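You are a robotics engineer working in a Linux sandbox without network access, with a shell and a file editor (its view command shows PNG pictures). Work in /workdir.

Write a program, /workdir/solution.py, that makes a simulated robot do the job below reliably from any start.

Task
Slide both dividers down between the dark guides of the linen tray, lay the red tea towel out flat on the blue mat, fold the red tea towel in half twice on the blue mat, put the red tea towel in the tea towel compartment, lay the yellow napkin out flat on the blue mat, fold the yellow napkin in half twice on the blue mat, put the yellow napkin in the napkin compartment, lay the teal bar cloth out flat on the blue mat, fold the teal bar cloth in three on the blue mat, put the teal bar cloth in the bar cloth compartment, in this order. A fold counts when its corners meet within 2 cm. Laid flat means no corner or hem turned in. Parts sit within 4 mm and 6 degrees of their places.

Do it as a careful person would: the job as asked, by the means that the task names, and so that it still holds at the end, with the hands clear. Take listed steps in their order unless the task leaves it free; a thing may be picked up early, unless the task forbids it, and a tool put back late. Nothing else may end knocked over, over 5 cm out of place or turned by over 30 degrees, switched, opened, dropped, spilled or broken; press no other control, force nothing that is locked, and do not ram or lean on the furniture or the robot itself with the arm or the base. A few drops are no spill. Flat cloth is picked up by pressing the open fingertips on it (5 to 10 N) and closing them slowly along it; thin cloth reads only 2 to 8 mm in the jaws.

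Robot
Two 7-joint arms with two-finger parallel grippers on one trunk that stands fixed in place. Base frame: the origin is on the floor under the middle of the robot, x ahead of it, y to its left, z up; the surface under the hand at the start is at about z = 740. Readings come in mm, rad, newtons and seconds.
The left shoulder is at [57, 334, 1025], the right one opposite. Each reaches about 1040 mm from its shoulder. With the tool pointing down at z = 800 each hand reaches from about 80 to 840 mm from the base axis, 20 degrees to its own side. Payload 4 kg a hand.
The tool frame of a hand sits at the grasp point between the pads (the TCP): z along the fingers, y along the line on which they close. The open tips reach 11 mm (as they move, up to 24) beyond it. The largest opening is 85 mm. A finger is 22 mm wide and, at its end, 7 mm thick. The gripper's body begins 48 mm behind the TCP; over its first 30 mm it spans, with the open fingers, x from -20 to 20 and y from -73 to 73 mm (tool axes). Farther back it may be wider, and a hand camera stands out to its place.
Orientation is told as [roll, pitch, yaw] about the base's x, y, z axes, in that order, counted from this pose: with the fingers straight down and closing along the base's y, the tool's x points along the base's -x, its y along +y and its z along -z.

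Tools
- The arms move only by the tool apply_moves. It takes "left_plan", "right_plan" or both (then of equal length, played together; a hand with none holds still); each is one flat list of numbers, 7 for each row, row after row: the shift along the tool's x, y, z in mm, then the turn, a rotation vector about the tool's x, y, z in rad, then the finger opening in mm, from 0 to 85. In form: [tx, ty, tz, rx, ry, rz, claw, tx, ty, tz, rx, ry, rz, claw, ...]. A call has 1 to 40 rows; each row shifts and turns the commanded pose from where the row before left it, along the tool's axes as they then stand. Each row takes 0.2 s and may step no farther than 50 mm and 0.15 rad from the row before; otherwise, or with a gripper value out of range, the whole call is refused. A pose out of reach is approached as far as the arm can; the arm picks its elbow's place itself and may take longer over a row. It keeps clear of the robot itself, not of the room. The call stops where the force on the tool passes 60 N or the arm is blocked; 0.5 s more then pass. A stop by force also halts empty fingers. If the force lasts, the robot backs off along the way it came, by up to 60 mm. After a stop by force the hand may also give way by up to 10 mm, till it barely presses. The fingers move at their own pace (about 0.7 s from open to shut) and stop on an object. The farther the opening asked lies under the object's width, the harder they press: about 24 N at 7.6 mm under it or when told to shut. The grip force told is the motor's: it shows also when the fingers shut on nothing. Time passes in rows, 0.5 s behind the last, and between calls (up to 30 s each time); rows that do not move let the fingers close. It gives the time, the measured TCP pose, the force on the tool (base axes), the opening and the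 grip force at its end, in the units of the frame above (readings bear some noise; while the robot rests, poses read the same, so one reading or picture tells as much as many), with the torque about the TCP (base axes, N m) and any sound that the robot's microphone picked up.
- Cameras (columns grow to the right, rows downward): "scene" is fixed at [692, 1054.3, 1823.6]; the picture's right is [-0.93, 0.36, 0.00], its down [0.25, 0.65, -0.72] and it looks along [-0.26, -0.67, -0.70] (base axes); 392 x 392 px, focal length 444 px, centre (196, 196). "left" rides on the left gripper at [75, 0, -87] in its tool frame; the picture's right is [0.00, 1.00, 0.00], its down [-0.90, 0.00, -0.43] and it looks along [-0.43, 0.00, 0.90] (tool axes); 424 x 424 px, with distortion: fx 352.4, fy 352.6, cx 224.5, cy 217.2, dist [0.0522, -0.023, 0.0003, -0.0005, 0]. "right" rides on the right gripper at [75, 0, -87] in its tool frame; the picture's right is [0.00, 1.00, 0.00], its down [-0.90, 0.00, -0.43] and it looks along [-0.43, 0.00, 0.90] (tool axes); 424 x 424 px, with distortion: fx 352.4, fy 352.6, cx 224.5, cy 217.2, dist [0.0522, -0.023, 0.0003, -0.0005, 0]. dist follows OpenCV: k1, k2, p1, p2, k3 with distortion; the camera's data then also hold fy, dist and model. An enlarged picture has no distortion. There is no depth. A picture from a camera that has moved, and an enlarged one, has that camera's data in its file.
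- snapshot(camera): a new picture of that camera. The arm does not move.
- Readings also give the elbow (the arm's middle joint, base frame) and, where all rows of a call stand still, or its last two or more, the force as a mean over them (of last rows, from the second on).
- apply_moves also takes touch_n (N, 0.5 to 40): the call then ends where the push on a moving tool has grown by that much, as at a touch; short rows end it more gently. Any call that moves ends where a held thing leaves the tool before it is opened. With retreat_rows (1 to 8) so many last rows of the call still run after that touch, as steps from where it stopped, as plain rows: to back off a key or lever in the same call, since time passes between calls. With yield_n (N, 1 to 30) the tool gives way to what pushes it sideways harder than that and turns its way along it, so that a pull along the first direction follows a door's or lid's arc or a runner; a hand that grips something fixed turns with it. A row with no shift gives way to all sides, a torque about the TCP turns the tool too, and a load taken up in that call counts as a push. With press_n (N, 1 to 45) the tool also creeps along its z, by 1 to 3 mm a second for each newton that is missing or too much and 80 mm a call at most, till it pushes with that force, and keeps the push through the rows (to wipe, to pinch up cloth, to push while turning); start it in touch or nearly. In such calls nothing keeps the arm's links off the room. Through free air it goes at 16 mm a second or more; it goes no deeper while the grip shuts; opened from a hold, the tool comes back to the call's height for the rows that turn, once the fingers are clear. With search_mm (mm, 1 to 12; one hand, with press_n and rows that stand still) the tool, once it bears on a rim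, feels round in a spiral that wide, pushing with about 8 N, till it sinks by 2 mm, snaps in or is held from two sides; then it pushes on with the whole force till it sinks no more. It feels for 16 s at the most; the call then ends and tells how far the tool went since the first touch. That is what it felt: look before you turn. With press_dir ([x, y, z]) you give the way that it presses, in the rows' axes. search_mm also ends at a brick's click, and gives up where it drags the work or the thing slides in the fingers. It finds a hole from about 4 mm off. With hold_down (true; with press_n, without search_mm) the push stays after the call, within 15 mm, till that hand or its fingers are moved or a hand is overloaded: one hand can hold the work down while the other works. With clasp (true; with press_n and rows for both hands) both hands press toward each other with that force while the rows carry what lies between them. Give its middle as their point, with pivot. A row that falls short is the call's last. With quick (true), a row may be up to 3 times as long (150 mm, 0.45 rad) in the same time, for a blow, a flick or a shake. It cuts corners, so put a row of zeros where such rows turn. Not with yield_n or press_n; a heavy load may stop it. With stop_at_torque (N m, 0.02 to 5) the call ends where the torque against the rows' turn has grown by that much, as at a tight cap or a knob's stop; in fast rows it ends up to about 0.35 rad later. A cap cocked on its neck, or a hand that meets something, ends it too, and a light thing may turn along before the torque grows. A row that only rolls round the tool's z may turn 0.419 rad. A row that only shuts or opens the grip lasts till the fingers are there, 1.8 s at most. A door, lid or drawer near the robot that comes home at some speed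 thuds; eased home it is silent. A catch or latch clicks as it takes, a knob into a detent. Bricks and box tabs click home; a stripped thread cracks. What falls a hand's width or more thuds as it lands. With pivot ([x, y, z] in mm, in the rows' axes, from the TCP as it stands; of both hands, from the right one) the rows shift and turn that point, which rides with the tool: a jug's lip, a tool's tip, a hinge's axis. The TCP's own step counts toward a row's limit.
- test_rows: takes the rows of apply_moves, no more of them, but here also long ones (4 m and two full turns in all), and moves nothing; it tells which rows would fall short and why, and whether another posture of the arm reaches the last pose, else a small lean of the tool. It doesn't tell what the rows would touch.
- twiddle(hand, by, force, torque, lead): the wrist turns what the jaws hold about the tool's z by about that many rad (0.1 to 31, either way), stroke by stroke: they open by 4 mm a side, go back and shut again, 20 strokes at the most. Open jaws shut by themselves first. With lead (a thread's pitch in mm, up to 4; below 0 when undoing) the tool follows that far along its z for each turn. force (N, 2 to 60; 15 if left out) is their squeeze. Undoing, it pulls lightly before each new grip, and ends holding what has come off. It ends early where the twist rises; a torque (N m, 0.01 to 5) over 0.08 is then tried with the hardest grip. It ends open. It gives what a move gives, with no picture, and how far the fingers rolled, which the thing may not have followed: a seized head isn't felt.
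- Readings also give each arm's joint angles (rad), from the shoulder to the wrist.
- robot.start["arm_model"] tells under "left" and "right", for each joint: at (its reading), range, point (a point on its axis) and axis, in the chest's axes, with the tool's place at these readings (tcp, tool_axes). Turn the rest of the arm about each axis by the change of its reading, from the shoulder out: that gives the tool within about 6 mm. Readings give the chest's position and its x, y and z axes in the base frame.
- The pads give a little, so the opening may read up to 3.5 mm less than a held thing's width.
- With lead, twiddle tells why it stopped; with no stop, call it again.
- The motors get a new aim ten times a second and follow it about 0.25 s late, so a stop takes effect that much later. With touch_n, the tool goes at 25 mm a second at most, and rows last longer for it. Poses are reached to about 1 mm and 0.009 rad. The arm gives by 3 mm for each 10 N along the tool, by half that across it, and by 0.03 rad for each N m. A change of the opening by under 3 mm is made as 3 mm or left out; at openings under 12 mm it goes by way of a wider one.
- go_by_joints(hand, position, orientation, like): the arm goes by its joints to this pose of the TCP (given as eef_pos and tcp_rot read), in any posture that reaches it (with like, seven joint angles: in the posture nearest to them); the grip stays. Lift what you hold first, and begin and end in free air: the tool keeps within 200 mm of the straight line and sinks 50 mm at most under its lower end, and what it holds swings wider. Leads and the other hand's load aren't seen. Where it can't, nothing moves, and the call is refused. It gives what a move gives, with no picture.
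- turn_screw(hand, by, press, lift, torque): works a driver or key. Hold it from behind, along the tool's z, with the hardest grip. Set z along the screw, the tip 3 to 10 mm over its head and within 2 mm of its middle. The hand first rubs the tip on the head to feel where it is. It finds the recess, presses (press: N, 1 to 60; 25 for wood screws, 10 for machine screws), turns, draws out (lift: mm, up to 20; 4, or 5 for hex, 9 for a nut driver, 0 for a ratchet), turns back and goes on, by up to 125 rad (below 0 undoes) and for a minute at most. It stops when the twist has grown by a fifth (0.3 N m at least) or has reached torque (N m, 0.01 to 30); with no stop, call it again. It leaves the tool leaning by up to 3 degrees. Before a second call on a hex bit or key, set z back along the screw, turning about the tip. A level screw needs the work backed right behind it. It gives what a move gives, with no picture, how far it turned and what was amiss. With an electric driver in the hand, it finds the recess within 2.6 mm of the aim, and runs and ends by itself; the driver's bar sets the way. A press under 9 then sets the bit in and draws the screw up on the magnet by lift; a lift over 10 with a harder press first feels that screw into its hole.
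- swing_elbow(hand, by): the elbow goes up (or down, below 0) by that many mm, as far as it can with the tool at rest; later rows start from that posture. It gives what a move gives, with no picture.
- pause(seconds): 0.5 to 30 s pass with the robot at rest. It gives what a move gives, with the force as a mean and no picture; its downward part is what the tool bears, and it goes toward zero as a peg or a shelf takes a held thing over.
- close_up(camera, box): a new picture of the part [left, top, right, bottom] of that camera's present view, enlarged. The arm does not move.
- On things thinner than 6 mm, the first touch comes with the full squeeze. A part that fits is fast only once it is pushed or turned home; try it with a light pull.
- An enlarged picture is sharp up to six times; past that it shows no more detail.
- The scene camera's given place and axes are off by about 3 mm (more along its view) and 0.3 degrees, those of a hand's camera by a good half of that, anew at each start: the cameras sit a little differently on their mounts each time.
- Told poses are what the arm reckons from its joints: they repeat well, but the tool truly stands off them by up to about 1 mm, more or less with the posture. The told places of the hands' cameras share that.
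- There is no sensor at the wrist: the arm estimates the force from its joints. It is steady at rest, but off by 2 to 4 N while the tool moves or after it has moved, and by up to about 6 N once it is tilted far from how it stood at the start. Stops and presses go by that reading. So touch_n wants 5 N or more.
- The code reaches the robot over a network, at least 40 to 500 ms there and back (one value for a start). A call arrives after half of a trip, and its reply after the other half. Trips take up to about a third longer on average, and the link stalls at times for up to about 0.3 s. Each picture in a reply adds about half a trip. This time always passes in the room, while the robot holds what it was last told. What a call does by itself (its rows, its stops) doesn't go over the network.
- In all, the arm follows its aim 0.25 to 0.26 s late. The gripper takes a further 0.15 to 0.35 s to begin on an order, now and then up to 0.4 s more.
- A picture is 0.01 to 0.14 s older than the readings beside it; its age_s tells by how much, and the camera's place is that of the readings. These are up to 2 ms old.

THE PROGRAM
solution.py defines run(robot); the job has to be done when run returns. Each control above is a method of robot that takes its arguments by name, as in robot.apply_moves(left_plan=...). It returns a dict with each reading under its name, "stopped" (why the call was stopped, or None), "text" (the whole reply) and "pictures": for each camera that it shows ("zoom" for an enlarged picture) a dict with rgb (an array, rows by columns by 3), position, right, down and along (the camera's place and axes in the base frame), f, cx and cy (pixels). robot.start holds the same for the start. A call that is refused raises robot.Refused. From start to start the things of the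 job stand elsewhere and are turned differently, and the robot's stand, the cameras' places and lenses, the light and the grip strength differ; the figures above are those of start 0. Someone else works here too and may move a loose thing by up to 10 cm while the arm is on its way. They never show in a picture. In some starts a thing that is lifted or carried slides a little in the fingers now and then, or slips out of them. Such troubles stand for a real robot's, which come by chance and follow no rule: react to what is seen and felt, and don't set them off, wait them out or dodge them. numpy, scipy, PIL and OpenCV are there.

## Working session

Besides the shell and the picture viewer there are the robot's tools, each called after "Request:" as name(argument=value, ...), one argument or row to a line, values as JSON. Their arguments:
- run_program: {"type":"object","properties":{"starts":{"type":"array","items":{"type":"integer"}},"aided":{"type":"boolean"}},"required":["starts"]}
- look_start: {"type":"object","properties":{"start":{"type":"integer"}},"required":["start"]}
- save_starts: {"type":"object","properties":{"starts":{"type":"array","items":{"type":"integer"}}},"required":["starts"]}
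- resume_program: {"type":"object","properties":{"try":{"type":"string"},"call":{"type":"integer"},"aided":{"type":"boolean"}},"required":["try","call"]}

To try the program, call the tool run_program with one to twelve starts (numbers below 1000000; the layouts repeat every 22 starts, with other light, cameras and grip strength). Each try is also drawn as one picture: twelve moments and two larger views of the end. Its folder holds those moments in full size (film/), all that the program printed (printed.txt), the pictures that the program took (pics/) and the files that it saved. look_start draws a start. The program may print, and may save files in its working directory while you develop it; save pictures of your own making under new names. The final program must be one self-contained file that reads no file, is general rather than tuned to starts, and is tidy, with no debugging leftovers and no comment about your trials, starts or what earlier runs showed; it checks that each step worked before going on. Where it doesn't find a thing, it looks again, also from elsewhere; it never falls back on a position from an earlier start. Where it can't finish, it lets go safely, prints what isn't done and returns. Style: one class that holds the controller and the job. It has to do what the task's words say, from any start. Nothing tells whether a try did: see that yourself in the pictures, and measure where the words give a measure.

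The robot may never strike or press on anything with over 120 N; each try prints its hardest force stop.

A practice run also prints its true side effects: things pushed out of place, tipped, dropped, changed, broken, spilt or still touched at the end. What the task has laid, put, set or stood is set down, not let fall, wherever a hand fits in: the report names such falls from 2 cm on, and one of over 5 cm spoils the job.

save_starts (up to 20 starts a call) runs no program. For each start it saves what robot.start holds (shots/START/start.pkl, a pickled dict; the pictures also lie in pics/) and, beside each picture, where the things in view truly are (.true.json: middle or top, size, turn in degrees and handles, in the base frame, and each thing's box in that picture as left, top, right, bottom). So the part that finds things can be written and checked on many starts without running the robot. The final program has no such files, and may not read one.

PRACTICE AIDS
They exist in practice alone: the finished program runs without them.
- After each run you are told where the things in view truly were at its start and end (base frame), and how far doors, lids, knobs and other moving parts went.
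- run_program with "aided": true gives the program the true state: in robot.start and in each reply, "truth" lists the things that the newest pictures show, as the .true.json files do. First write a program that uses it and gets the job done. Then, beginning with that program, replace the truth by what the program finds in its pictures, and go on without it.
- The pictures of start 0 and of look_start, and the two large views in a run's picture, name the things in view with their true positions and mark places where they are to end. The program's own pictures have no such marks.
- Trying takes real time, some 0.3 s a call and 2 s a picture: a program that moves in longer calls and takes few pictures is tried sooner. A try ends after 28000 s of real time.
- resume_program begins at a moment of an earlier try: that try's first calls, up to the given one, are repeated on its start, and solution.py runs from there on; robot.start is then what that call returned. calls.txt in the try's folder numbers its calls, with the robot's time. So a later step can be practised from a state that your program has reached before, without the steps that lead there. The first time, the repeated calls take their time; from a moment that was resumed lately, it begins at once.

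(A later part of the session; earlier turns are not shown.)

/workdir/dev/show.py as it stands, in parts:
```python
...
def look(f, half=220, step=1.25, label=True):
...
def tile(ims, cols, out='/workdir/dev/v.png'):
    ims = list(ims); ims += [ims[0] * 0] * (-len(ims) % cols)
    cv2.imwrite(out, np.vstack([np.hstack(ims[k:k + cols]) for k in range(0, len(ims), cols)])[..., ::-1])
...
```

```bash
cd /workdir; for r in runs/061_*; do echo == $r; grep -E "RES (stage|put|held|choice|time)|EXC|< (take_corner|trace_hem|lay_out|open_in_air|hand_over|hang_up)|> (do_cloth|give_up)|  Q" $r/log.txt | sed -E 's/^\[ *([0-9]+) +([0-9]+) +[0-9]+\]/\1 \2/; s/yaw: .*slant/slant/; s/Q \[\[.*\]\] sides/Q/; s/\(([0-9.]+), ([0-9.]+), \[\[.*\]\]\)/\1 \2/' | grep -vE "< (hand_over True|hang_up left|open_in_air|lay_out True|take_corner)" | cut -c1-120; done | head -330
```

```text
== runs/061_start84
105 189 > do_cloth red
139 236 RES choice {slant: 0.38, cost: 1.45, risk: 0.15}
170 367 < trace_hem 273.00
188 459 < trace_hem 412.00
200 482   Q [277. 126. 339. 571.] misfit 18.2 blunt [ 0.2  7.1 62.3 29.5]
200 482 RES stage red none 0.63 757.0 pairs [276. 191. 215. 191.] spread 503.0
223 535 RES choice {slant: 0.44, cost: 1.21, risk: 0.10}
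249 626 < trace_hem 273.00
265 690 < trace_hem 412.00
268 697 < lay_out False
268 697 > give_up_hold
278 721   Q [248. 120. 266. 101.] misfit 19.7 blunt [ 9.4  1.2 14.3 11.8]
278 721 RES stage red none 0.25 780.0 pairs [107. 103. 128. 103.] spread 263.0
282 732 RES time up
== runs/061_start85
180 368 > do_cloth yellow
242 468 > give_up_hold
252 488   Q [125. 131. 186. 102.] misfit 21.4 blunt [ 5.3 47.9  4.5  5.1]
252 488 RES stage yellow none 0.23 799.0 pairs [ 18.  79. 143.  18.] spread 180.0
299 580 RES choice {slant: 0.37, cost: 1.40, risk: 0.00}
321 668 < trace_hem 275.00
337 699   Q [277. 268. 264. 278.] misfit 5.7 blunt [2.3 6.1 7.7 1. ]
337 699 RES stage yellow 0 0.97 758.0 pairs [262. 262. 269. 269.] spread 387.0
349 725   Q [130. 280. 130. 278.] misfit 7.1 blunt [2.9 9.4 2.5 0.8]
349 725 RES stage yellow 1 0.48 764.0 pairs [ 5. 13. 13.  5.] spread 277.0
362 753 RES held left 1.5 28.9
367 762   Q [281. 135. 261. 116.] misfit 13.1 blunt [10.7  3.   0.8 11.9]
367 762 RES stage yellow 1 0.45 770.0 pairs [ 6. 13. 13.  6.] spread 277.0
380 792 RES held left 1.9 28.9
384 801 > give_up_hold [left]
391 812   Q [133. 214. 131. 178.] misfit 22.5 blunt [34.4  8.4  2.8  7.4]
391 812 RES stage yellow none 0.33 787.0 pairs [ 9. 13. 13.  9.] spread 128.0
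395 829 RES time up
== runs/061_start86
98 196 > do_cloth teal
128 248 RES choice {slant: 0.18, cost: 0.85, risk: 0.00}
152 335 < trace_hem 247.00
164 356   Q [247. 245. 242. 251.] misfit 4.6 blunt [2.1 2.7 1.4 3.7]
164 356 RES stage teal 0 1.0 751.0 pairs [243. 244. 247. 243.] spread 349.0
176 375   Q [ 82. 243.  86. 241.] misfit 4.3 blunt [2.1 6.9 0.4 1.8]
176 375 RES stage teal 1 0.36 774.0 pairs [83. 83. 82. 82.] spread 259.0
189 402 RES put teal -12.98 [-3.18  6.22] 0.94 0.33 787.0 spread 247.0
189 402 > do_cloth red
247 490 > give_up_hold
257 507   Q [150. 135. 118. 143.] misfit 24.9 blunt [27.5  6.8  5.2 12.3]
257 507 RES stage red none 0.18 807.0 pairs [57. 57. 67. 76.] spread 136.0
294 570 RES choice {slant: 0.28, cost: 1.41, risk: 0.00}
320 666 < trace_hem 273.00
341 787 < trace_hem 412.00
353 810   Q [268. 410. 259. 405.] misfit 5.0 blunt [2.  4.  7.1 4.1]
353 810 RES stage red 0 0.96 757.0 pairs [253. 253. 274. 274.] spread 488.0
365 835   Q [121. 414. 127. 409.] misfit 7.4 blunt [ 3.8  6.7 10.6  0.2]
365 835 RES stage red 1 0.46 760.0 pairs [19. 19. 43. 43.] spread 414.0
378 861 RES held left 2.5 43.7
388 880   Q [123. 214. 152. 216.] misfit 22.2 blunt [ 0.3 25.6 14.1  0.8]
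388 880 RES stage red 2 0.27 769.0 pairs [20. 20. 32. 33.] spread 66.0
398 900   Q [124. 217. 149. 219.] misfit 21.2 blunt [ 0.6 23.8 14.2  0.9]
398 900 RES stage red 2 0.27 767.0 pairs [20. 20. 32. 34.] spread 69.0
412 929 RES held right 2.9 44.7
420 948 RES put red 79.03 [ -4.83 102.88] 0.96 0.26 807.0 spread 263.0
423 952 RES stage red none 0.26 807.0 pairs [ 11.  19.  11. 234.] spread 263.0
432 968 RES time up
== runs/061_start87
105 218 > do_cloth red
155 308 > give_up_hold
165 332   Q [119. 109. 103. 146.] misfit 18.4 blunt [19.4  2.1  6.9 15.9]
165 332 RES stage red none 0.15 809.0 pairs [33. 23. 23. 33.] spread 119.0
224 440 > give_up_hold
234 461   Q [ 98. 141. 125. 126.] misfit 18.9 blunt [ 1.  26.3  5.4  8.3]
234 461 RES stage red none 0.15 815.0 pairs [30. 55. 30. 72.] spread 141.0
289 556 RES choice {slant: 0.46, cost: 1.29, risk: 0.00}
319 680 < trace_hem 273.00
338 789 < trace_hem 412.00
352 816   Q [266. 405. 260. 407.] misfit 9.2 blunt [ 0.9  7.6 10.9  3.4]
352 816 RES stage red 0 0.95 756.0 pairs [273. 273. 255. 255.] spread 491.0
364 840   Q [136. 415. 128. 404.] misfit 13.2 blunt [ 8.1 11.5  0.8  0.6]
364 840 RES stage red 1 0.49 768.0 pairs [15. 15. 12. 12.] spread 417.0
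377 869 RES held left 2.5 34.5
387 887   Q [135. 206. 130. 202.] misfit 5.2 blunt [3.4 4.6 3.2 6.1]
387 887 RES stage red 2 0.26 775.0 pairs [10. 16. 12. 10.] spread 22.0
397 909   Q [135. 208. 133. 207.] misfit 6.2 blunt [1.  7.9 3.3 3.2]
397 909 RES stage red 2 0.26 776.0 pairs [12. 16. 12. 12.] spread 24.0
411 937 RES held right 4.0 35.0
419 956 RES put red -15.99 [-18.87  15.59] 0.72 0.27 783.0 spread 33.0
419 956 > do_cloth yellow
422 959 RES time up
== runs/061_start88
105 179 > do_cloth yellow
147 239 RES choice {slant: 0.86, cost: 1.14, risk: 0.00}
167 295 < trace_hem 275.00
179 318   Q [275. 276. 268. 273.] misfit 3.4 blunt [4.1 3.  4.3 2.6]
179 318 RES stage yellow 0 0.98 749.0 pairs [268. 270. 273. 268.] spread 387.0
191 341   Q [128. 286. 133. 277.] misfit 9.7 blunt [12.6  3.   3.4  0.9]
191 341 RES stage yellow 1 0.5 764.0 pairs [10. 10. 19. 19.] spread 284.0
204 366 RES held left 0.0 16.8
209 374   Q [122. 281. 138. 273.] misfit 15.1 blunt [19.9  2.   5.9  0.4]
209 374 RES stage yellow 1 0.49 769.0 pairs [10. 10. 30. 30.] spread 279.0
222 396 RES held left 2.1 20.9
232 412   Q [212. 280. 143. 117.] misfit 12.4 blunt [40.1  3.2  8.1  1.9]
232 412 RES stage yellow none 0.37 779.0 pairs [ 12.  12.  25. 226.] spread 251.0
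291 514 > give_up_hold
301 530   Q [117. 113. 112.  94.] misfit 16.9 blunt [15.8  4.1 18.  10.1]
301 530 RES stage yellow none 0.17 794.0 pairs [ 7. 39.  7. 39.] spread 100.0
360 618 > give_up_hold
370 635   Q [142. 114.  89. 110.] misfit 15.3 blunt [26.  13.3  8.5 12.6]
370 635 RES stage yellow none 0.18 801.0 pairs [11. 32. 11. 44.] spread 73.0
433 727 > give_up_hold
443 748   Q [ 92. 149. 125. 108.] misfit 20.8 blunt [24.9 20.2  9.8  2.1]
443 748 RES stage yellow none 0.19 800.0 pairs [ 23. 103.  23.  35.] spread 126.0
447 757 RES time up
== runs/061_start89
275 560 EXC Traceback (most recent call last):
== runs/061_start90
141 271 > do_cloth red
191 351 > give_up_hold
201 367   Q [208. 152.  55. 162.] misfit 21.5 blunt [21.7  1.3  3.4 44.7]
201 367 RES stage red none 0.17 802.0 pairs [30. 45. 45. 30.] spread 157.0
264 465 > give_up_hold
274 480   Q [196. 147.  61. 157.] misfit 22.1 blunt [24.8  3.6  6.5 13.7]
274 480 RES stage red none 0.17 816.0 pairs [ 55. 114. 114.  55.] spread 195.0
329 570 > give_up_hold
339 586   Q [110. 129.  95. 129.] misfit 18.5 blunt [26.8  6.7  4.2 10.6]
339 586 RES stage red none 0.13 819.0 pairs [28. 63. 63. 28.] spread 121.0
378 651 RES choice {slant: 0.79, cost: 1.24, risk: 0.00}
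401 726 < trace_hem 412.00
414 749   Q [269. 403. 260. 408.] misfit 5.9 blunt [1.1 1.9 7.2 1.5]
414 749 RES stage red 0 0.95 753.0 pairs [266. 266. 273. 273.] spread 490.0
426 776   Q [120. 411. 137. 410.] misfit 5.8 blunt [2.2 4.3 5.3 0.8]
426 776 RES stage red 1 0.49 768.0 pairs [21. 21.  5.  5.] spread 413.0
439 801 RES held left 2.5 31.9
449 818   Q [138. 211. 134. 212.] misfit 3.8 blunt [1.6 1.9 5.6 2. ]
449 818 RES stage red 2 0.27 779.0 pairs [20. 20. 13. 13.] spread 38.0
459 838   Q [138. 215. 134. 212.] misfit 5.5 blunt [1.9 2.1 5.9 7.8]
459 838 RES stage red 2 0.27 778.0 pairs [20. 20. 13. 13.] spread 39.0
473 864 RES held right 2.9 31.8
481 883 RES put red 27.10 [-13.41  41.43] 0.74 0.26 808.0 spread 241.0
484 886 RES stage red none 0.26 808.0 pairs [ 27.  27.  28. 213.] spread 241.0
493 903 RES time up
== runs/061_start91
80 155 > do_cloth yellow
122 219 RES choice {slant: 0.56, cost: 1.21, risk: 0.00}
143 302 < trace_hem 275.00
155 324   Q [273. 266. 272. 268.] misfit 5.3 blunt [1.6 1.3 6.2 4.7]
155 324 RES stage yellow 0 0.97 751.0 pairs [264. 264. 271. 273.] spread 385.0
167 346   Q [274. 140. 274. 134.] misfit 3.3 blunt [1.2 2.3 1.3 4.9]
167 346 RES stage yellow 1 0.51 756.0 pairs [21. 17. 17. 21.] spread 276.0
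180 371 RES held left 1.6 43.7
185 379   Q [134. 283. 146. 258.] misfit 13.5 blunt [17.5  2.   3.6  0.1]
185 379 RES stage yellow 1 0.5 765.0 pairs [20. 36. 36. 20.] spread 282.0
198 403 RES held left 1.6 43.2
203 411   Q [143. 273. 141. 264.] misfit 12.1 blunt [6.  1.5 3.9 7.6]
203 411 RES stage yellow 1 0.52 765.0 pairs [20. 53. 53. 20.] spread 291.0
216 436 RES held left 1.6 44.0
221 444   Q [146. 275. 144. 260.] misfit 12.8 blunt [7.5 1.2 5.8 1.9]
221 444 RES stage yellow 1 0.53 763.0 pairs [21. 58. 58. 21.] spread 290.0
234 468 RES held left 1.6 44.1
239 476   Q [143. 272. 143. 266.] misfit 12.5 blunt [ 5.8  1.6  5.  14.3]
239 476 RES stage yellow 1 0.52 766.0 pairs [21. 57. 57. 21.] spread 291.0
252 502 RES held left 1.6 43.8
257 511   Q [144. 274. 145. 262.] misfit 12.6 blunt [6.1 1.2 7.4 2.3]
257 511 RES stage yellow 1 0.53 765.0 pairs [21. 60. 60. 21.] spread 291.0
270 534 RES held left 1.6 43.4
276 543   Q [144. 271. 149. 266.] misfit 9.3 blunt [ 4.9  0.9 10.4  2.9]
276 543 RES stage yellow 1 0.54 765.0 pairs [23. 61. 61. 23.] spread 287.0
289 568 RES held left 1.9 43.8
299 581   Q [153. 145. 141. 148.] misfit 2.4 blunt [0.2 0.9 3.4 4. ]
299 581 RES stage yellow 2 0.3 762.0 pairs [22. 32. 35. 22.] spread 56.0
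313 607 RES held right 1.6 44.2
353 684 RES choice {slant: 0.68, cost: 0.85, risk: 0.05}
375 758 < trace_hem 275.00
394 790   Q [275. 263. 272. 271.] misfit 6.1 blunt [1.8 3.  5.1 3.6]
394 790 RES stage yellow 0 0.97 752.0 pairs [265. 265. 272. 271.] spread 384.0
413 826   Q [151. 279. 132. 275.] misfit 6.5 blunt [7.7 1.9 5.8 5.6]
413 826 RES stage yellow 1 0.52 759.0 pairs [35. 15. 15. 35.] spread 281.0
426 850 RES held left 1.9 44.1
430 858 > give_up_hold [left]
443 874   Q [140. 289. 136. 266.] misfit 22.6 blunt [27.7  5.7  3.3  5.6]
443 874 RES stage yellow 1 0.5 762.0 pairs [25. 14. 14. 25.] spread 285.0
456 900 RES held left 1.6 43.9
468 914   Q [115. 147. 197. 279.] misfit 43.0 blunt [19.8  2.  28.5  4.1]
468 914 RES stage yellow none 0.48 767.0 pairs [20. 14. 14. 20.] spread 284.0
479 936 RES time up
== runs/061_start92
80 152 > do_cloth teal
134 239 > give_up_hold
144 256   Q [218. 134. 158. 106.] misfit 14.4 blunt [25.4  2.1  3.8 14.2]
144 256 RES stage teal none 0.36 789.0 pairs [47. 76. 40. 40.] spread 119.0
187 331 RES choice {slant: 0.68, cost: 1.04, risk: 0.10}
211 427 < trace_hem 247.00
227 454   Q [176.  91. 162. 240.] misfit 17.6 blunt [ 5.6  0.5  9.1 14.9]
227 454 RES stage teal none 0.41 780.0 pairs [ 33.  33.  99. 206.] spread 232.0
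250 501 RES choice {slant: 0.69, cost: 1.03, risk: 0.00}
269 550 > give_up_hold
279 572   Q [154. 179. 137.  59.] misfit 13.8 blunt [28.8 21.2 14.1  3.1]
279 572 RES stage teal none 0.26 804.0 pairs [32. 50. 45. 32.] spread 70.0
302 620 RES choice {slant: 0.17, cost: 1.34, risk: 0.10}
326 710 < trace_hem 247.00
342 735   Q [252. 247. 247. 248.] misfit 2.4 blunt [2.5 2.3 2.6 1.2]
342 735 RES stage teal 0 1.0 749.0 pairs [246. 249. 247. 246.] spread 351.0
354 754   Q [ 87. 243.  93. 247.] misfit 3.4 blunt [3.9 4.8 4.2 0.4]
354 754 RES stage teal 1 0.38 766.0 pairs [85. 85. 89. 89.] spread 263.0
367 780 RES put teal -2.00 [11.67 12.  ] 1.08 0.38 782.0 spread 262.0
367 780 > do_cloth red
370 786 RES time up
== runs/061_start93
80 146 > do_cloth red
134 220 RES choice {slant: 0.29, cost: 1.61, risk: 0.10}
160 319 < trace_hem 273.00
178 417 < trace_hem 412.00
190 440   Q [267. 441. 165. 388.] misfit 22.4 blunt [ 0.1 40.3  3.7 10.4]
190 440 RES stage red none 0.67 761.0 pairs [274. 268. 134. 134.] spread 498.0
213 482 RES choice {slant: 1.07, cost: 1.27, risk: 0.00}
236 560 < trace_hem 273.00
249 601 > give_up_hold
259 622   Q [165. 128. 149. 125.] misfit 18.4 blunt [26.2  5.2  4.2 23.3]
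259 622 RES stage red none 0.19 806.0 pairs [31. 79. 31. 59.] spread 145.0
302 692 RES choice {slant: 0.87, cost: 1.02, risk: 0.00}
325 771 < trace_hem 412.00
338 793   Q [271. 409. 264. 406.] misfit 8.5 blunt [6.3 3.4 0.4 0.9]
338 793 RES stage red 0 0.97 753.0 pairs [274. 274. 267. 267.] spread 492.0
350 814   Q [134. 413. 135. 408.] misfit 4.0 blunt [4.5 3.6 0.6 1.1]
350 814 RES stage red 1 0.51 757.0 pairs [11. 11. 21. 21.] spread 413.0
363 839 RES held left 2.6 21.7
373 854   Q [139. 208. 139. 204.] misfit 4.5 blunt [2.7 3.9 1.4 1.4]
373 854 RES stage red 2 0.27 774.0 pairs [11. 11. 25. 13.] spread 31.0
383 874   Q [211. 137. 209. 139.] misfit 5.1 blunt [4.4 2.3 2.4 1.6]
383 874 RES stage red 2 0.27 774.0 pairs [11. 11. 25. 13.] spread 31.0
397 899 RES held right 3.5 21.1
405 917 RES put red -1.58 [ 6.52 -9.83] 0.79 0.27 781.0 spread 37.0
405 917 > do_cloth yellow
408 919 RES time up
== runs/061_start94
239 490 EXC Traceback (most recent call last):
== runs/061_start95
88 159 > do_cloth teal
116 199 RES choice {slant: 0.48, cost: 0.92, risk: 0.05}
140 281 < trace_hem 247.00
152 301   Q [251. 250. 246. 245.] misfit 4.1 blunt [2.9 3.9 5.1 0.7]
152 301 RES stage teal 0 1.0 748.0 pairs [241. 241. 248. 247.] spread 352.0
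164 318   Q [ 88. 247.  77. 243.] misfit 6.9 blunt [9.  4.1 0.2 0.7]
164 318 RES stage teal 1 0.36 770.0 pairs [91. 76. 76. 91.] spread 263.0
177 345 RES put teal -9.02 [ 1.66 13.01] 0.99 0.34 780.0 spread 254.0
177 345 > do_cloth red
231 428 > give_up_hold
241 446   Q [ 92. 154. 121. 152.] misfit 33.7 blunt [ 2.4 24.5  7.3  3.8]
241 446 RES stage red none 0.16 803.0 pairs [ 79.  53. 103.  53.] spread 155.0
304 550 > give_up_hold
314 568   Q [188.  79. 126. 217.] misfit 29.6 blunt [ 4.  11.5 10.3 30.8]
314 568 RES stage red none 0.2 800.0 pairs [ 21.  60. 114.  21.] spread 149.0
373 654 > give_up_hold
383 671   Q [108.  64. 295. 398.] misfit 23.1 blunt [  9.9   6.2 109.7  22.7]
383 671 RES stage red none 0.21 803.0 pairs [ 22.  87. 157.  22.] spread 242.0
438 755 > give_up_hold
448 772   Q [138. 147. 229. 131.] misfit 21.4 blunt [ 0.3 37.   6.9 36.2]
448 772 RES stage red none 0.18 824.0 pairs [ 37.  37. 124.  51.] spread 170.0
452 781 RES time up
```

```bash
cd /workdir; cat > dev/stages.py <<'EOF'
"""stages.py RUN colour stage... : top views of the looks that matched these stages."""
import sys, re; sys.path.insert(0, '/workdir/dev')
from show import *
def looks(run):
    out = []
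    for d in sorted(glob.glob(f'/workdir/runs/{run}*')):
        L = sorted(glob.glob(d + '/look*.pkl')); st = []; seen = False
        for l in open(d + '/log.txt'):
            if '  Q ' in l: seen = True
            m = re.search(r'RES stage (\w+) (\w+)', l)
            if m and seen: st.append(m.groups()); seen = False
        out += [(f, *s) for f, s in zip(L, st)]
    return out
if __name__ == '__main__':
    fs = [f for f, c, s in looks(sys.argv[1]) if c in sys.argv[2].split(',') and s in sys.argv[3].split(',')]
    tile([look(f, half=int(sys.argv[5]), step=float(sys.argv[6])) for f in fs], int(sys.argv[4])); print(len(fs))
EOF
python3 dev/stages.py 061 red 0,1 4 240 1.0
```

```text
8
```

View /workdir/dev/v.png

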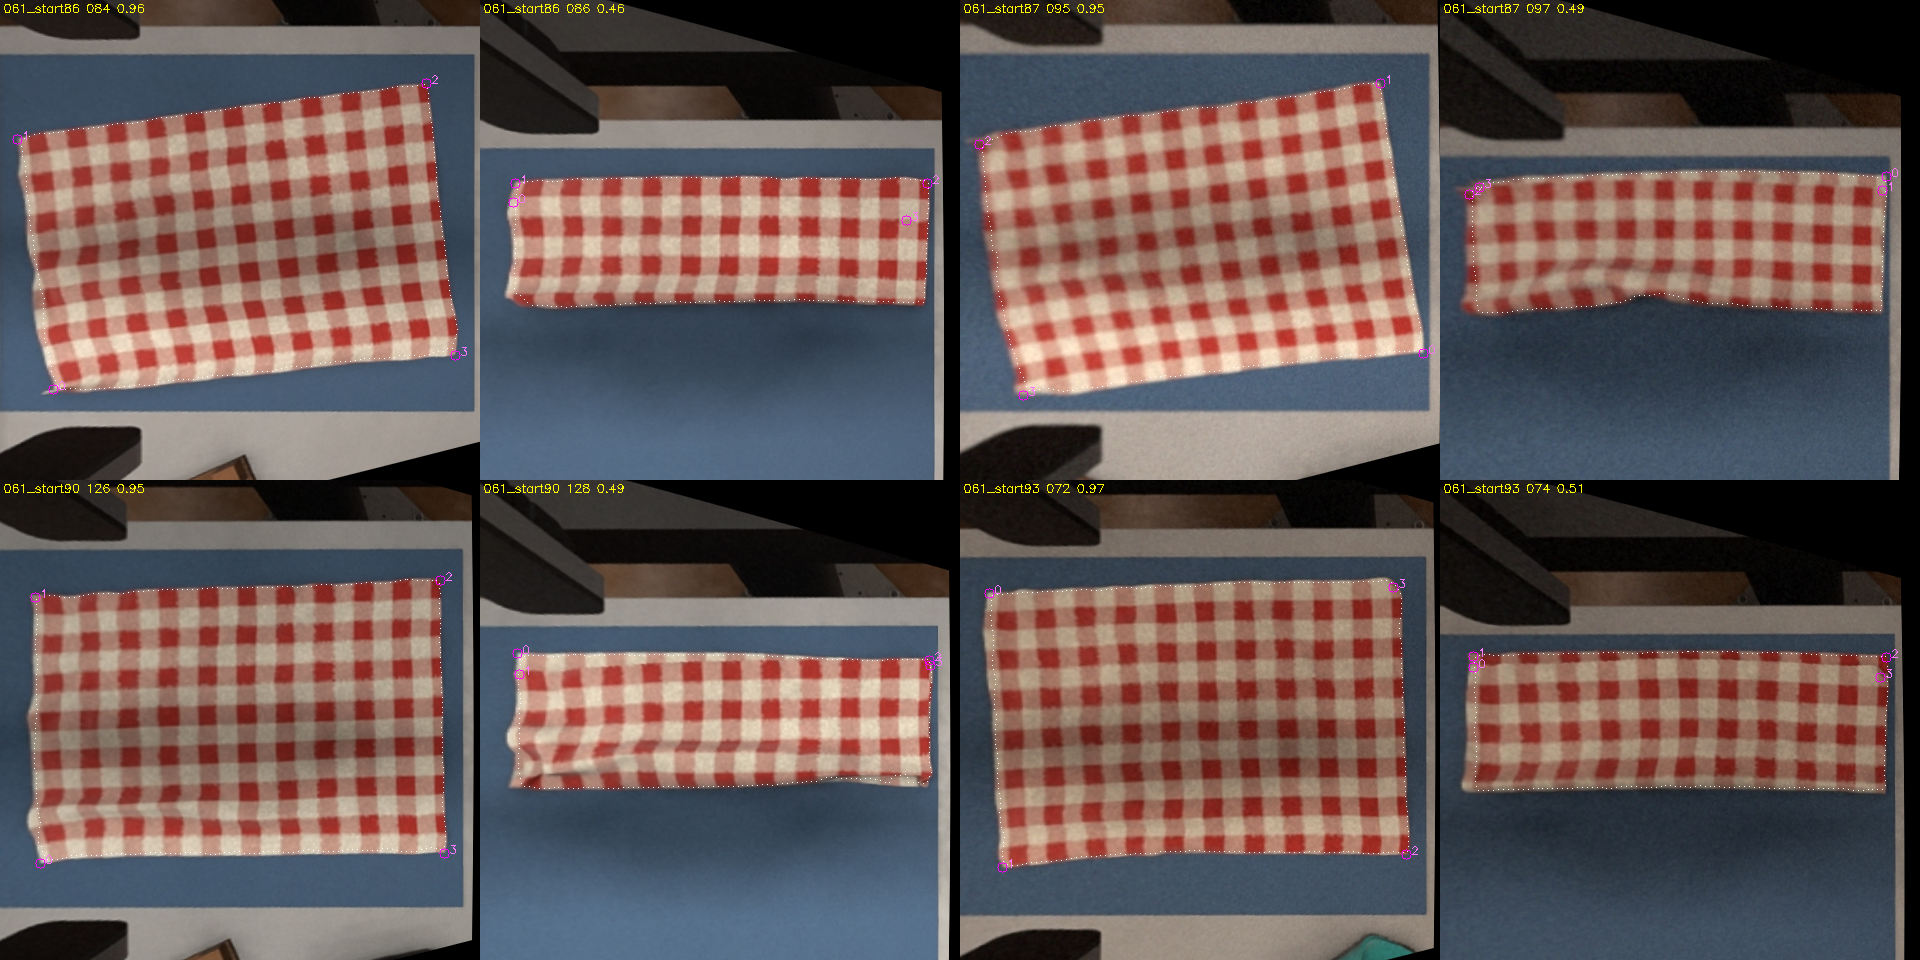

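```bash
cd /workdir; python3 dev/stages.py 061 yellow 0,1,2 6 165 1.0
```

```text
18
```

View /workdir/dev/v.png

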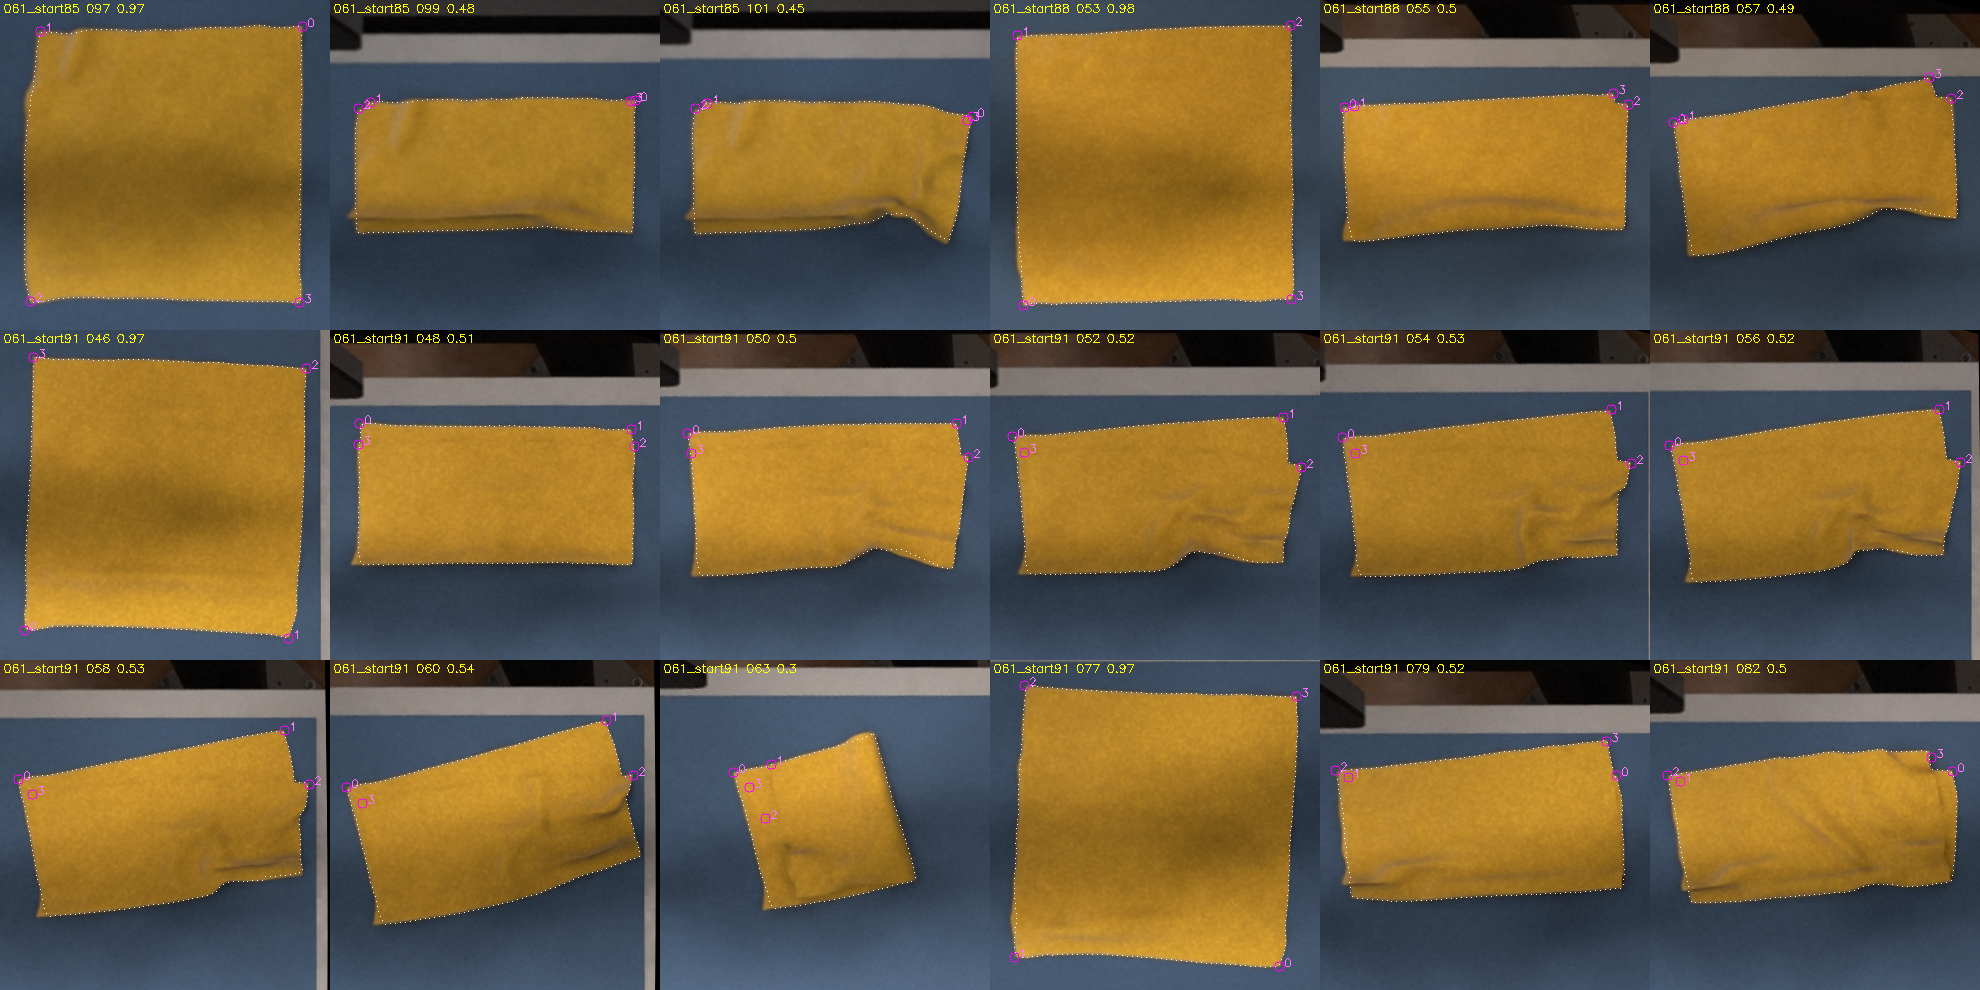

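```bash
cd /workdir; cat > dev/peeks.py <<'EOF'
"""peeks.py RUNGLOB regex cols size : tile the peeks whose PK log lines match."""
import sys, re; sys.path.insert(0, '/workdir/dev')
from show import *
ims = []; size = int(sys.argv[4])
for d in sorted(sum([glob.glob(f'/workdir/runs/{g}') for g in sys.argv[1].split(',')], [])):
    for l in open(d + '/log.txt'):
        m = re.search(r'PK (\d+) (.*)', l)
        if m and re.search(sys.argv[2], m.group(2)):
            n = int(m.group(1))
            for k in ([n - 1, n] if ' down ' in l else [n]):
                im = cv2.resize(cv2.imread(f'{d}/peek{k:02d}.png')[..., ::-1], (size, size)); cv2.putText(im, f'{d[-2:]}/{k}', (5, size - 8), 0, .6, (0, 255, 0), 2); ims.append(im)
            if len(sys.argv) > 5: print(d[-2:], m.group(0)[:int(sys.argv[5])])
tile(ims, int(sys.argv[3]))
EOF
python3 dev/peeks.py '061_start85,061_start88,061_start91' ' in ' 5 380 150
```

```text
85 PK 4 fold_end_over in l w52.4 c0 [-21, -26, -22] (0.41, 785.0, [[261, 189, 759], [257, -62, 749], [263, -74, 743], [268, 197, 743]])
85 PK 5 fold_end_over in l w52.4 c0 [-26, -32, -24] (0.41, 803.0, [[266, 195, 755], [258, -58, 749], [264, -70, 743], [258, 190, 748]])
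88 PK 4 fold_end_over in l w52.0 c2 [-30, -25, -8] (0.44, 783.0, [[304, -77, 743], [302, -67, 743], [291, 178, 752], [273, 163, 743]])
88 PK 5 fold_end_over in l w52.0 c2 [-31, -25, -14] (0.43, 783.0, [[311, -86, 743], [308, -75, 743], [277, 170, 755], [275, 172, 743]])
91 PK 4 fold_end_over in l w52.0 c2 [-1, -24, -33] (0.46, 782.0, [[292, -169, 743], [291, 95, 759], [318, 100, 767], [313, -169, 746]])
91 PK 5 fold_end_over in l w52.0 c2 [9, -24, -36] (0.48, 784.0, [[302, -161, 743], [281, 105, 752], [328, 118, 768], [323, -154, 746]])
91 PK 6 fold_end_over in l w52.5 c1 [-36, -34, -23] (0.49, 786.0, [[307, -157, 743], [279, 108, 753], [334, 129, 767], [323, -145, 746]])
91 PK 7 fold_end_over in l w52.0 c1 [-34, -32, -26] (0.49, 783.0, [[316, -151, 743], [279, 113, 756], [334, 133, 759], [332, -137, 746]])
91 PK 8 fold_end_over in l w52.0 c2 [20, -32, -41] (0.5, 788.0, [[323, -149, 743], [272, 112, 753], [329, 136, 764], [339, -134, 746]])
91 PK 9 fold_end_over in l w52.0 c2 [-3, -23, -37] (0.5, 786.0, [[334, -145, 743], [268, 113, 745], [320, 130, 769], [350, -129, 746]])
91 PK 10 fold_end_over in l w52.0 c2 [-28, -40, -40] (0.5, 790.0, [[340, -146, 743], [274, 118, 743], [313, 136, 756], [354, -129, 746]])
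91 PK 12 carry in r w56.0 c2 [-30, 26, 9] (0.32, 778.0, [[241, -82, 741], [319, -90, 745], [347, -103, 744], [264, -81, 746]])
91 PK 16 fold_end_over in l w52.5 c0 [-17, -23, -28] (0.45, 806.0, [[302, 86, 764], [321, -172, 743], [315, -186, 743], [285, 68, 770]])
91 PK 17 fold_end_over in l w52.5 c3 [-5, 1, -10] (0.45, 783.0, [[311, 93, 767], [327, -165, 743], [321, -179, 743], [314, 70, 778]])
```

View /workdir/dev/v.png

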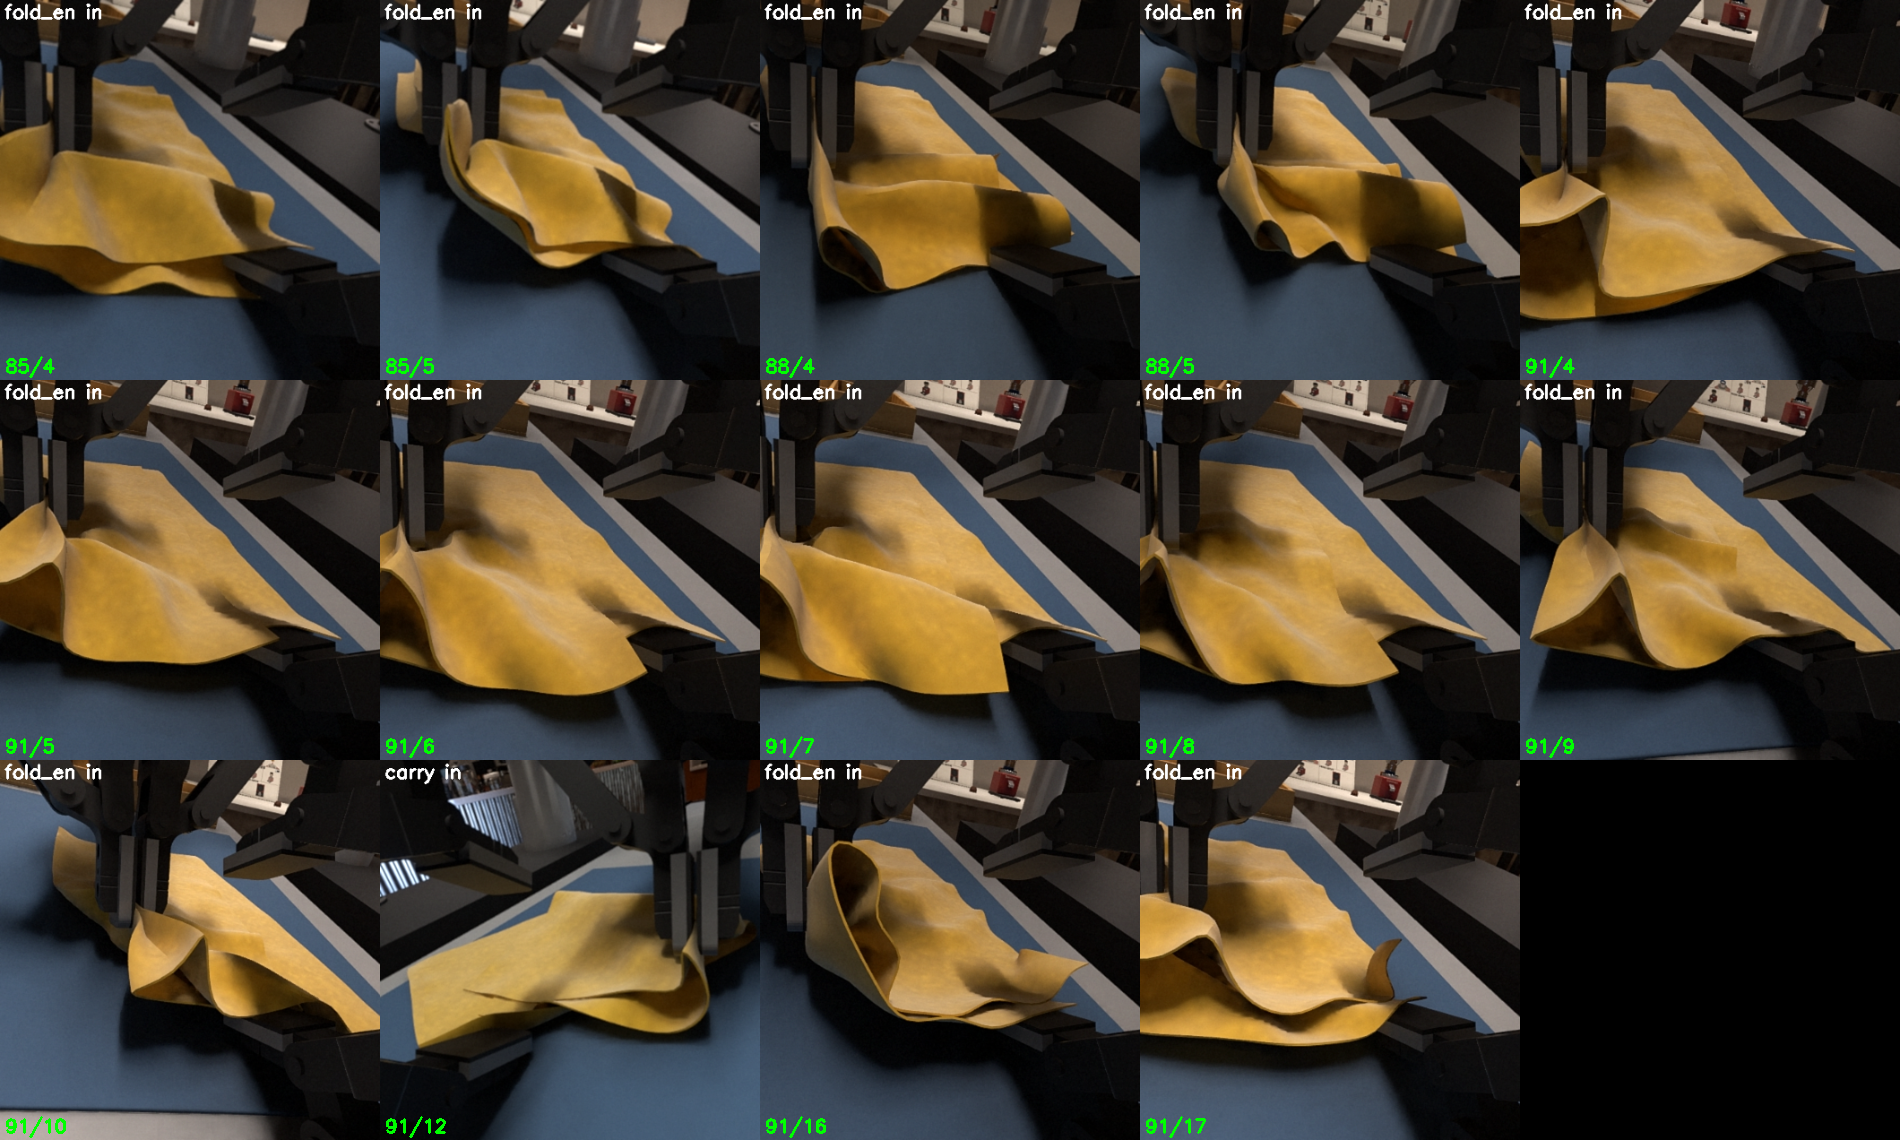

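```bash
cd /workdir; cat dev/views.py; grep -vE "^\[.{14}\]     \." runs/061_start89/log.txt | cut -c1-150 | head -70
```

```text
import sys; sys.path.insert(0,'/workdir/dev')
from show import *
def views(run, colour, first=0, last=99, n=300):
    ims=[]
    for f in sorted(glob.glob(f'/workdir/runs/{run}/view*.pkl'))[first:last]:
        d=shot(f'/workdir/runs/{run}',int(f[-7:-4])); pic=d['pic']; eye,tips=pickle.load(open(f,'rb'))
        im=np.clip(pic['rgb']*1.5,0,255).astype(np.uint8).copy()
        for t in tips:
            u=project(pic,eye+t).astype(int)
            for k in (1,2): cv2.line(im,tuple(map(int,u[0])),tuple(map(int,u[k])),(0,255,0),1)
        for t in d['truth'] or []:
            if colour in t['name']:
                for p in t['own_corners']: cv2.circle(im,tuple(map(int,project(pic,np.array(p)))),4,(255,0,255),1)
        ims.append(cv2.resize(im[::-1,::-1][40:400,32:392],(n,n),interpolation=cv2.INTER_AREA))
    return ims
def pe(r,ks,n=300): return [cv2.resize(cv2.imread(f'/workdir/runs/{r}/peek{k:02d}.png')[:424,:,::-1],(n,n),interpolation=cv2.INTER_AREA) for k in ks]
def lk(r,k=-1,n=300,half=240): return [cv2.resize(look(sorted(glob.glob(f'/workdir/runs/{r}/look*.pkl'))[k],half=half,step=2*half/n,label=False),(n,n))]
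def last_lay(r, n=240):
    P=sorted(glob.glob(f'/workdir/runs/{r}/peek*.png')); im=[cv2.imread(f)[...,::-1] for f in P[-3:]]
    R=lambda a: cv2.resize(a,(n,n),interpolation=cv2.INTER_AREA)
    return [R(im[0]),R(im[1][:424]),R(im[1][424:]),R(im[2])]+lk(r,n=n)
[  2    24   27] > find_mat
[ 20    51   68] > tray_at [ 572.1  -438.54]
[ 24    63   83] < tray_at [ 576.45 -461.94  764.      0.      0.      0.  ]
[ 24    63   83] > fit_divider 60.50
[ 24    63   83] > tray_has_moved
[ 25    63   84] < tray_has_moved False
[ 32    74   99] > dividers_in <pic> [738.44 -96.64]
[ 32    74  100] < dividers_in [[ 744.55 -115.23  766.      1.37    0.      0.  ], [ 793.74 -124.99  766.      1.38    0.      0.  ]]
[ 32    74  100] > take_divider right [ 744.55 -115.23  766.      1.37    0.      0.  ] [ 744.55 -115.23  768.     -4.91   -0.04   -0.2 ]
[ 38    87  117] < take_divider True
[ 38    87  117] > slide_in [0, -0.20] [ 636.95 -461.9   768.  ] -4.71
[ 39    90  123] > tray_has_moved
[ 40    90  124] < tray_has_moved False
[ 45   100  140] < slide_in False
[ 45   100  140] > stand_divider right [0, -0.20] [490.78 -60.   762.  ] -4.71
[ 50   111  158] > tray_has_moved
[ 51   111  159] < tray_has_moved False
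[ 57   118  170] > dividers_in <pic> [490.78 -60.  ]
[ 57   118  171] < dividers_in [[492.15 -60.78 762.     1.57   0.     0.  ]]
[ 57   118  171] > take_divider right [492.15 -60.78 762.     1.57   0.     0.  ] [492.15 -60.78 764.    -1.57   0.    -0.  ]
[ 63   134  186] < take_divider True
[ 63   134  186] > slide_in [0, 0] [ 636.95 -461.9   768.  ] -4.71
[ 64   140  194] > tray_has_moved
[ 65   140  195] < tray_has_moved False
[ 70   150  209] < slide_in False
[ 70   150  209] > stand_divider right [0, 0] [490.78 -60.   762.  ] -4.71
[ 75   161  222] > tray_has_moved
[ 76   161  223] < tray_has_moved False
[ 82   169  232] > dividers_in <pic> [490.78 -60.  ]
[ 82   169  233] < dividers_in [[492.74 -62.28 762.     1.56   0.     0.  ]]
[ 82   169  233] > take_divider right [492.74 -62.28 762.     1.56   0.     0.  ] [492.74 -62.28 764.    -1.58   0.    -0.  ]
[ 88   184  247] < take_divider True
[ 88   184  247] > slide_in [0, 0] [ 636.95 -461.9   768.  ] -4.71
[ 89   190  255] > tray_has_moved
[ 90   190  256] < tray_has_moved False
[ 95   200  275] < slide_in False
[ 95   200  275] > stand_divider right [0, 0] [490.78 -60.   762.  ] -4.71
[100   211  291] > tray_has_moved
[101   211  292] < tray_has_moved False
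[107   218  302] > dividers_in <pic> [490.78 -60.  ]
[107   218  302] < dividers_in [[492.81 -63.62 762.     1.57   0.     0.  ]]
[107   218  302] > take_divider right [492.81 -63.62 762.     1.57   0.     0.  ] [492.81 -63.62 764.    -1.57   0.     0.  ]
[113   234  320] < take_divider True
[113   234  320] > slide_in [0, 0] [ 636.95 -461.9   768.  ] -4.71
[114   240  329] > tray_has_moved
[115   240  331] < tray_has_moved False
[120   250  347] < slide_in False
[120   250  347] > stand_divider right [0, 0] [490.78 -60.   762.  ] -4.71
[125   261  362] > tray_has_moved
[126   261  363] < tray_has_moved False
[132   268  374] > dividers_in <pic> [490.78 -60.  ]
[132   268  375] < dividers_in [[491.93 -63.83 762.     1.57   0.     0.  ]]
[132   268  375] > take_divider right [491.93 -63.83 762.     1.57   0.     0.  ] [491.93 -63.83 764.    -1.57   0.     0.  ]
[138   284  392] < take_divider True
[138   284  392] > slide_in [0, 0] [ 636.95 -461.9   768.  ] -4.71
[139   290  399] > tray_has_moved
[140   290  400] < tray_has_moved False
[145   300  415] < slide_in False
[145   300  415] > stand_divider right [0, 0] [490.78 -60.   762.  ] -4.71
[150   311  433] > tray_has_moved
[151   311  434] < tray_has_moved False
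[157   318  443] > dividers_in <pic> [490.78 -60.  ]
[157   318  444] < dividers_in [[492.16 -61.92 762.     1.57   0.     0.  ]]
[157   318  444] > take_divider right [492.16 -61.92 762.     1.57   0.     0.  ] [492.16 -61.92 764.    -1.57   0.     0.  ]
[163   335  462] < take_divider True
[163   335  462] > slide_in [0, 0] [ 636.95 -461.9   768.  ] -4.71
[164   341  472] > tray_has_moved
[165   341  473] < tray_has_moved False
[170   351  487] < slide_in False
[170   351  487] > stand_divider right [0, 0] [490.78 -60.   762.  ] -4.71
```

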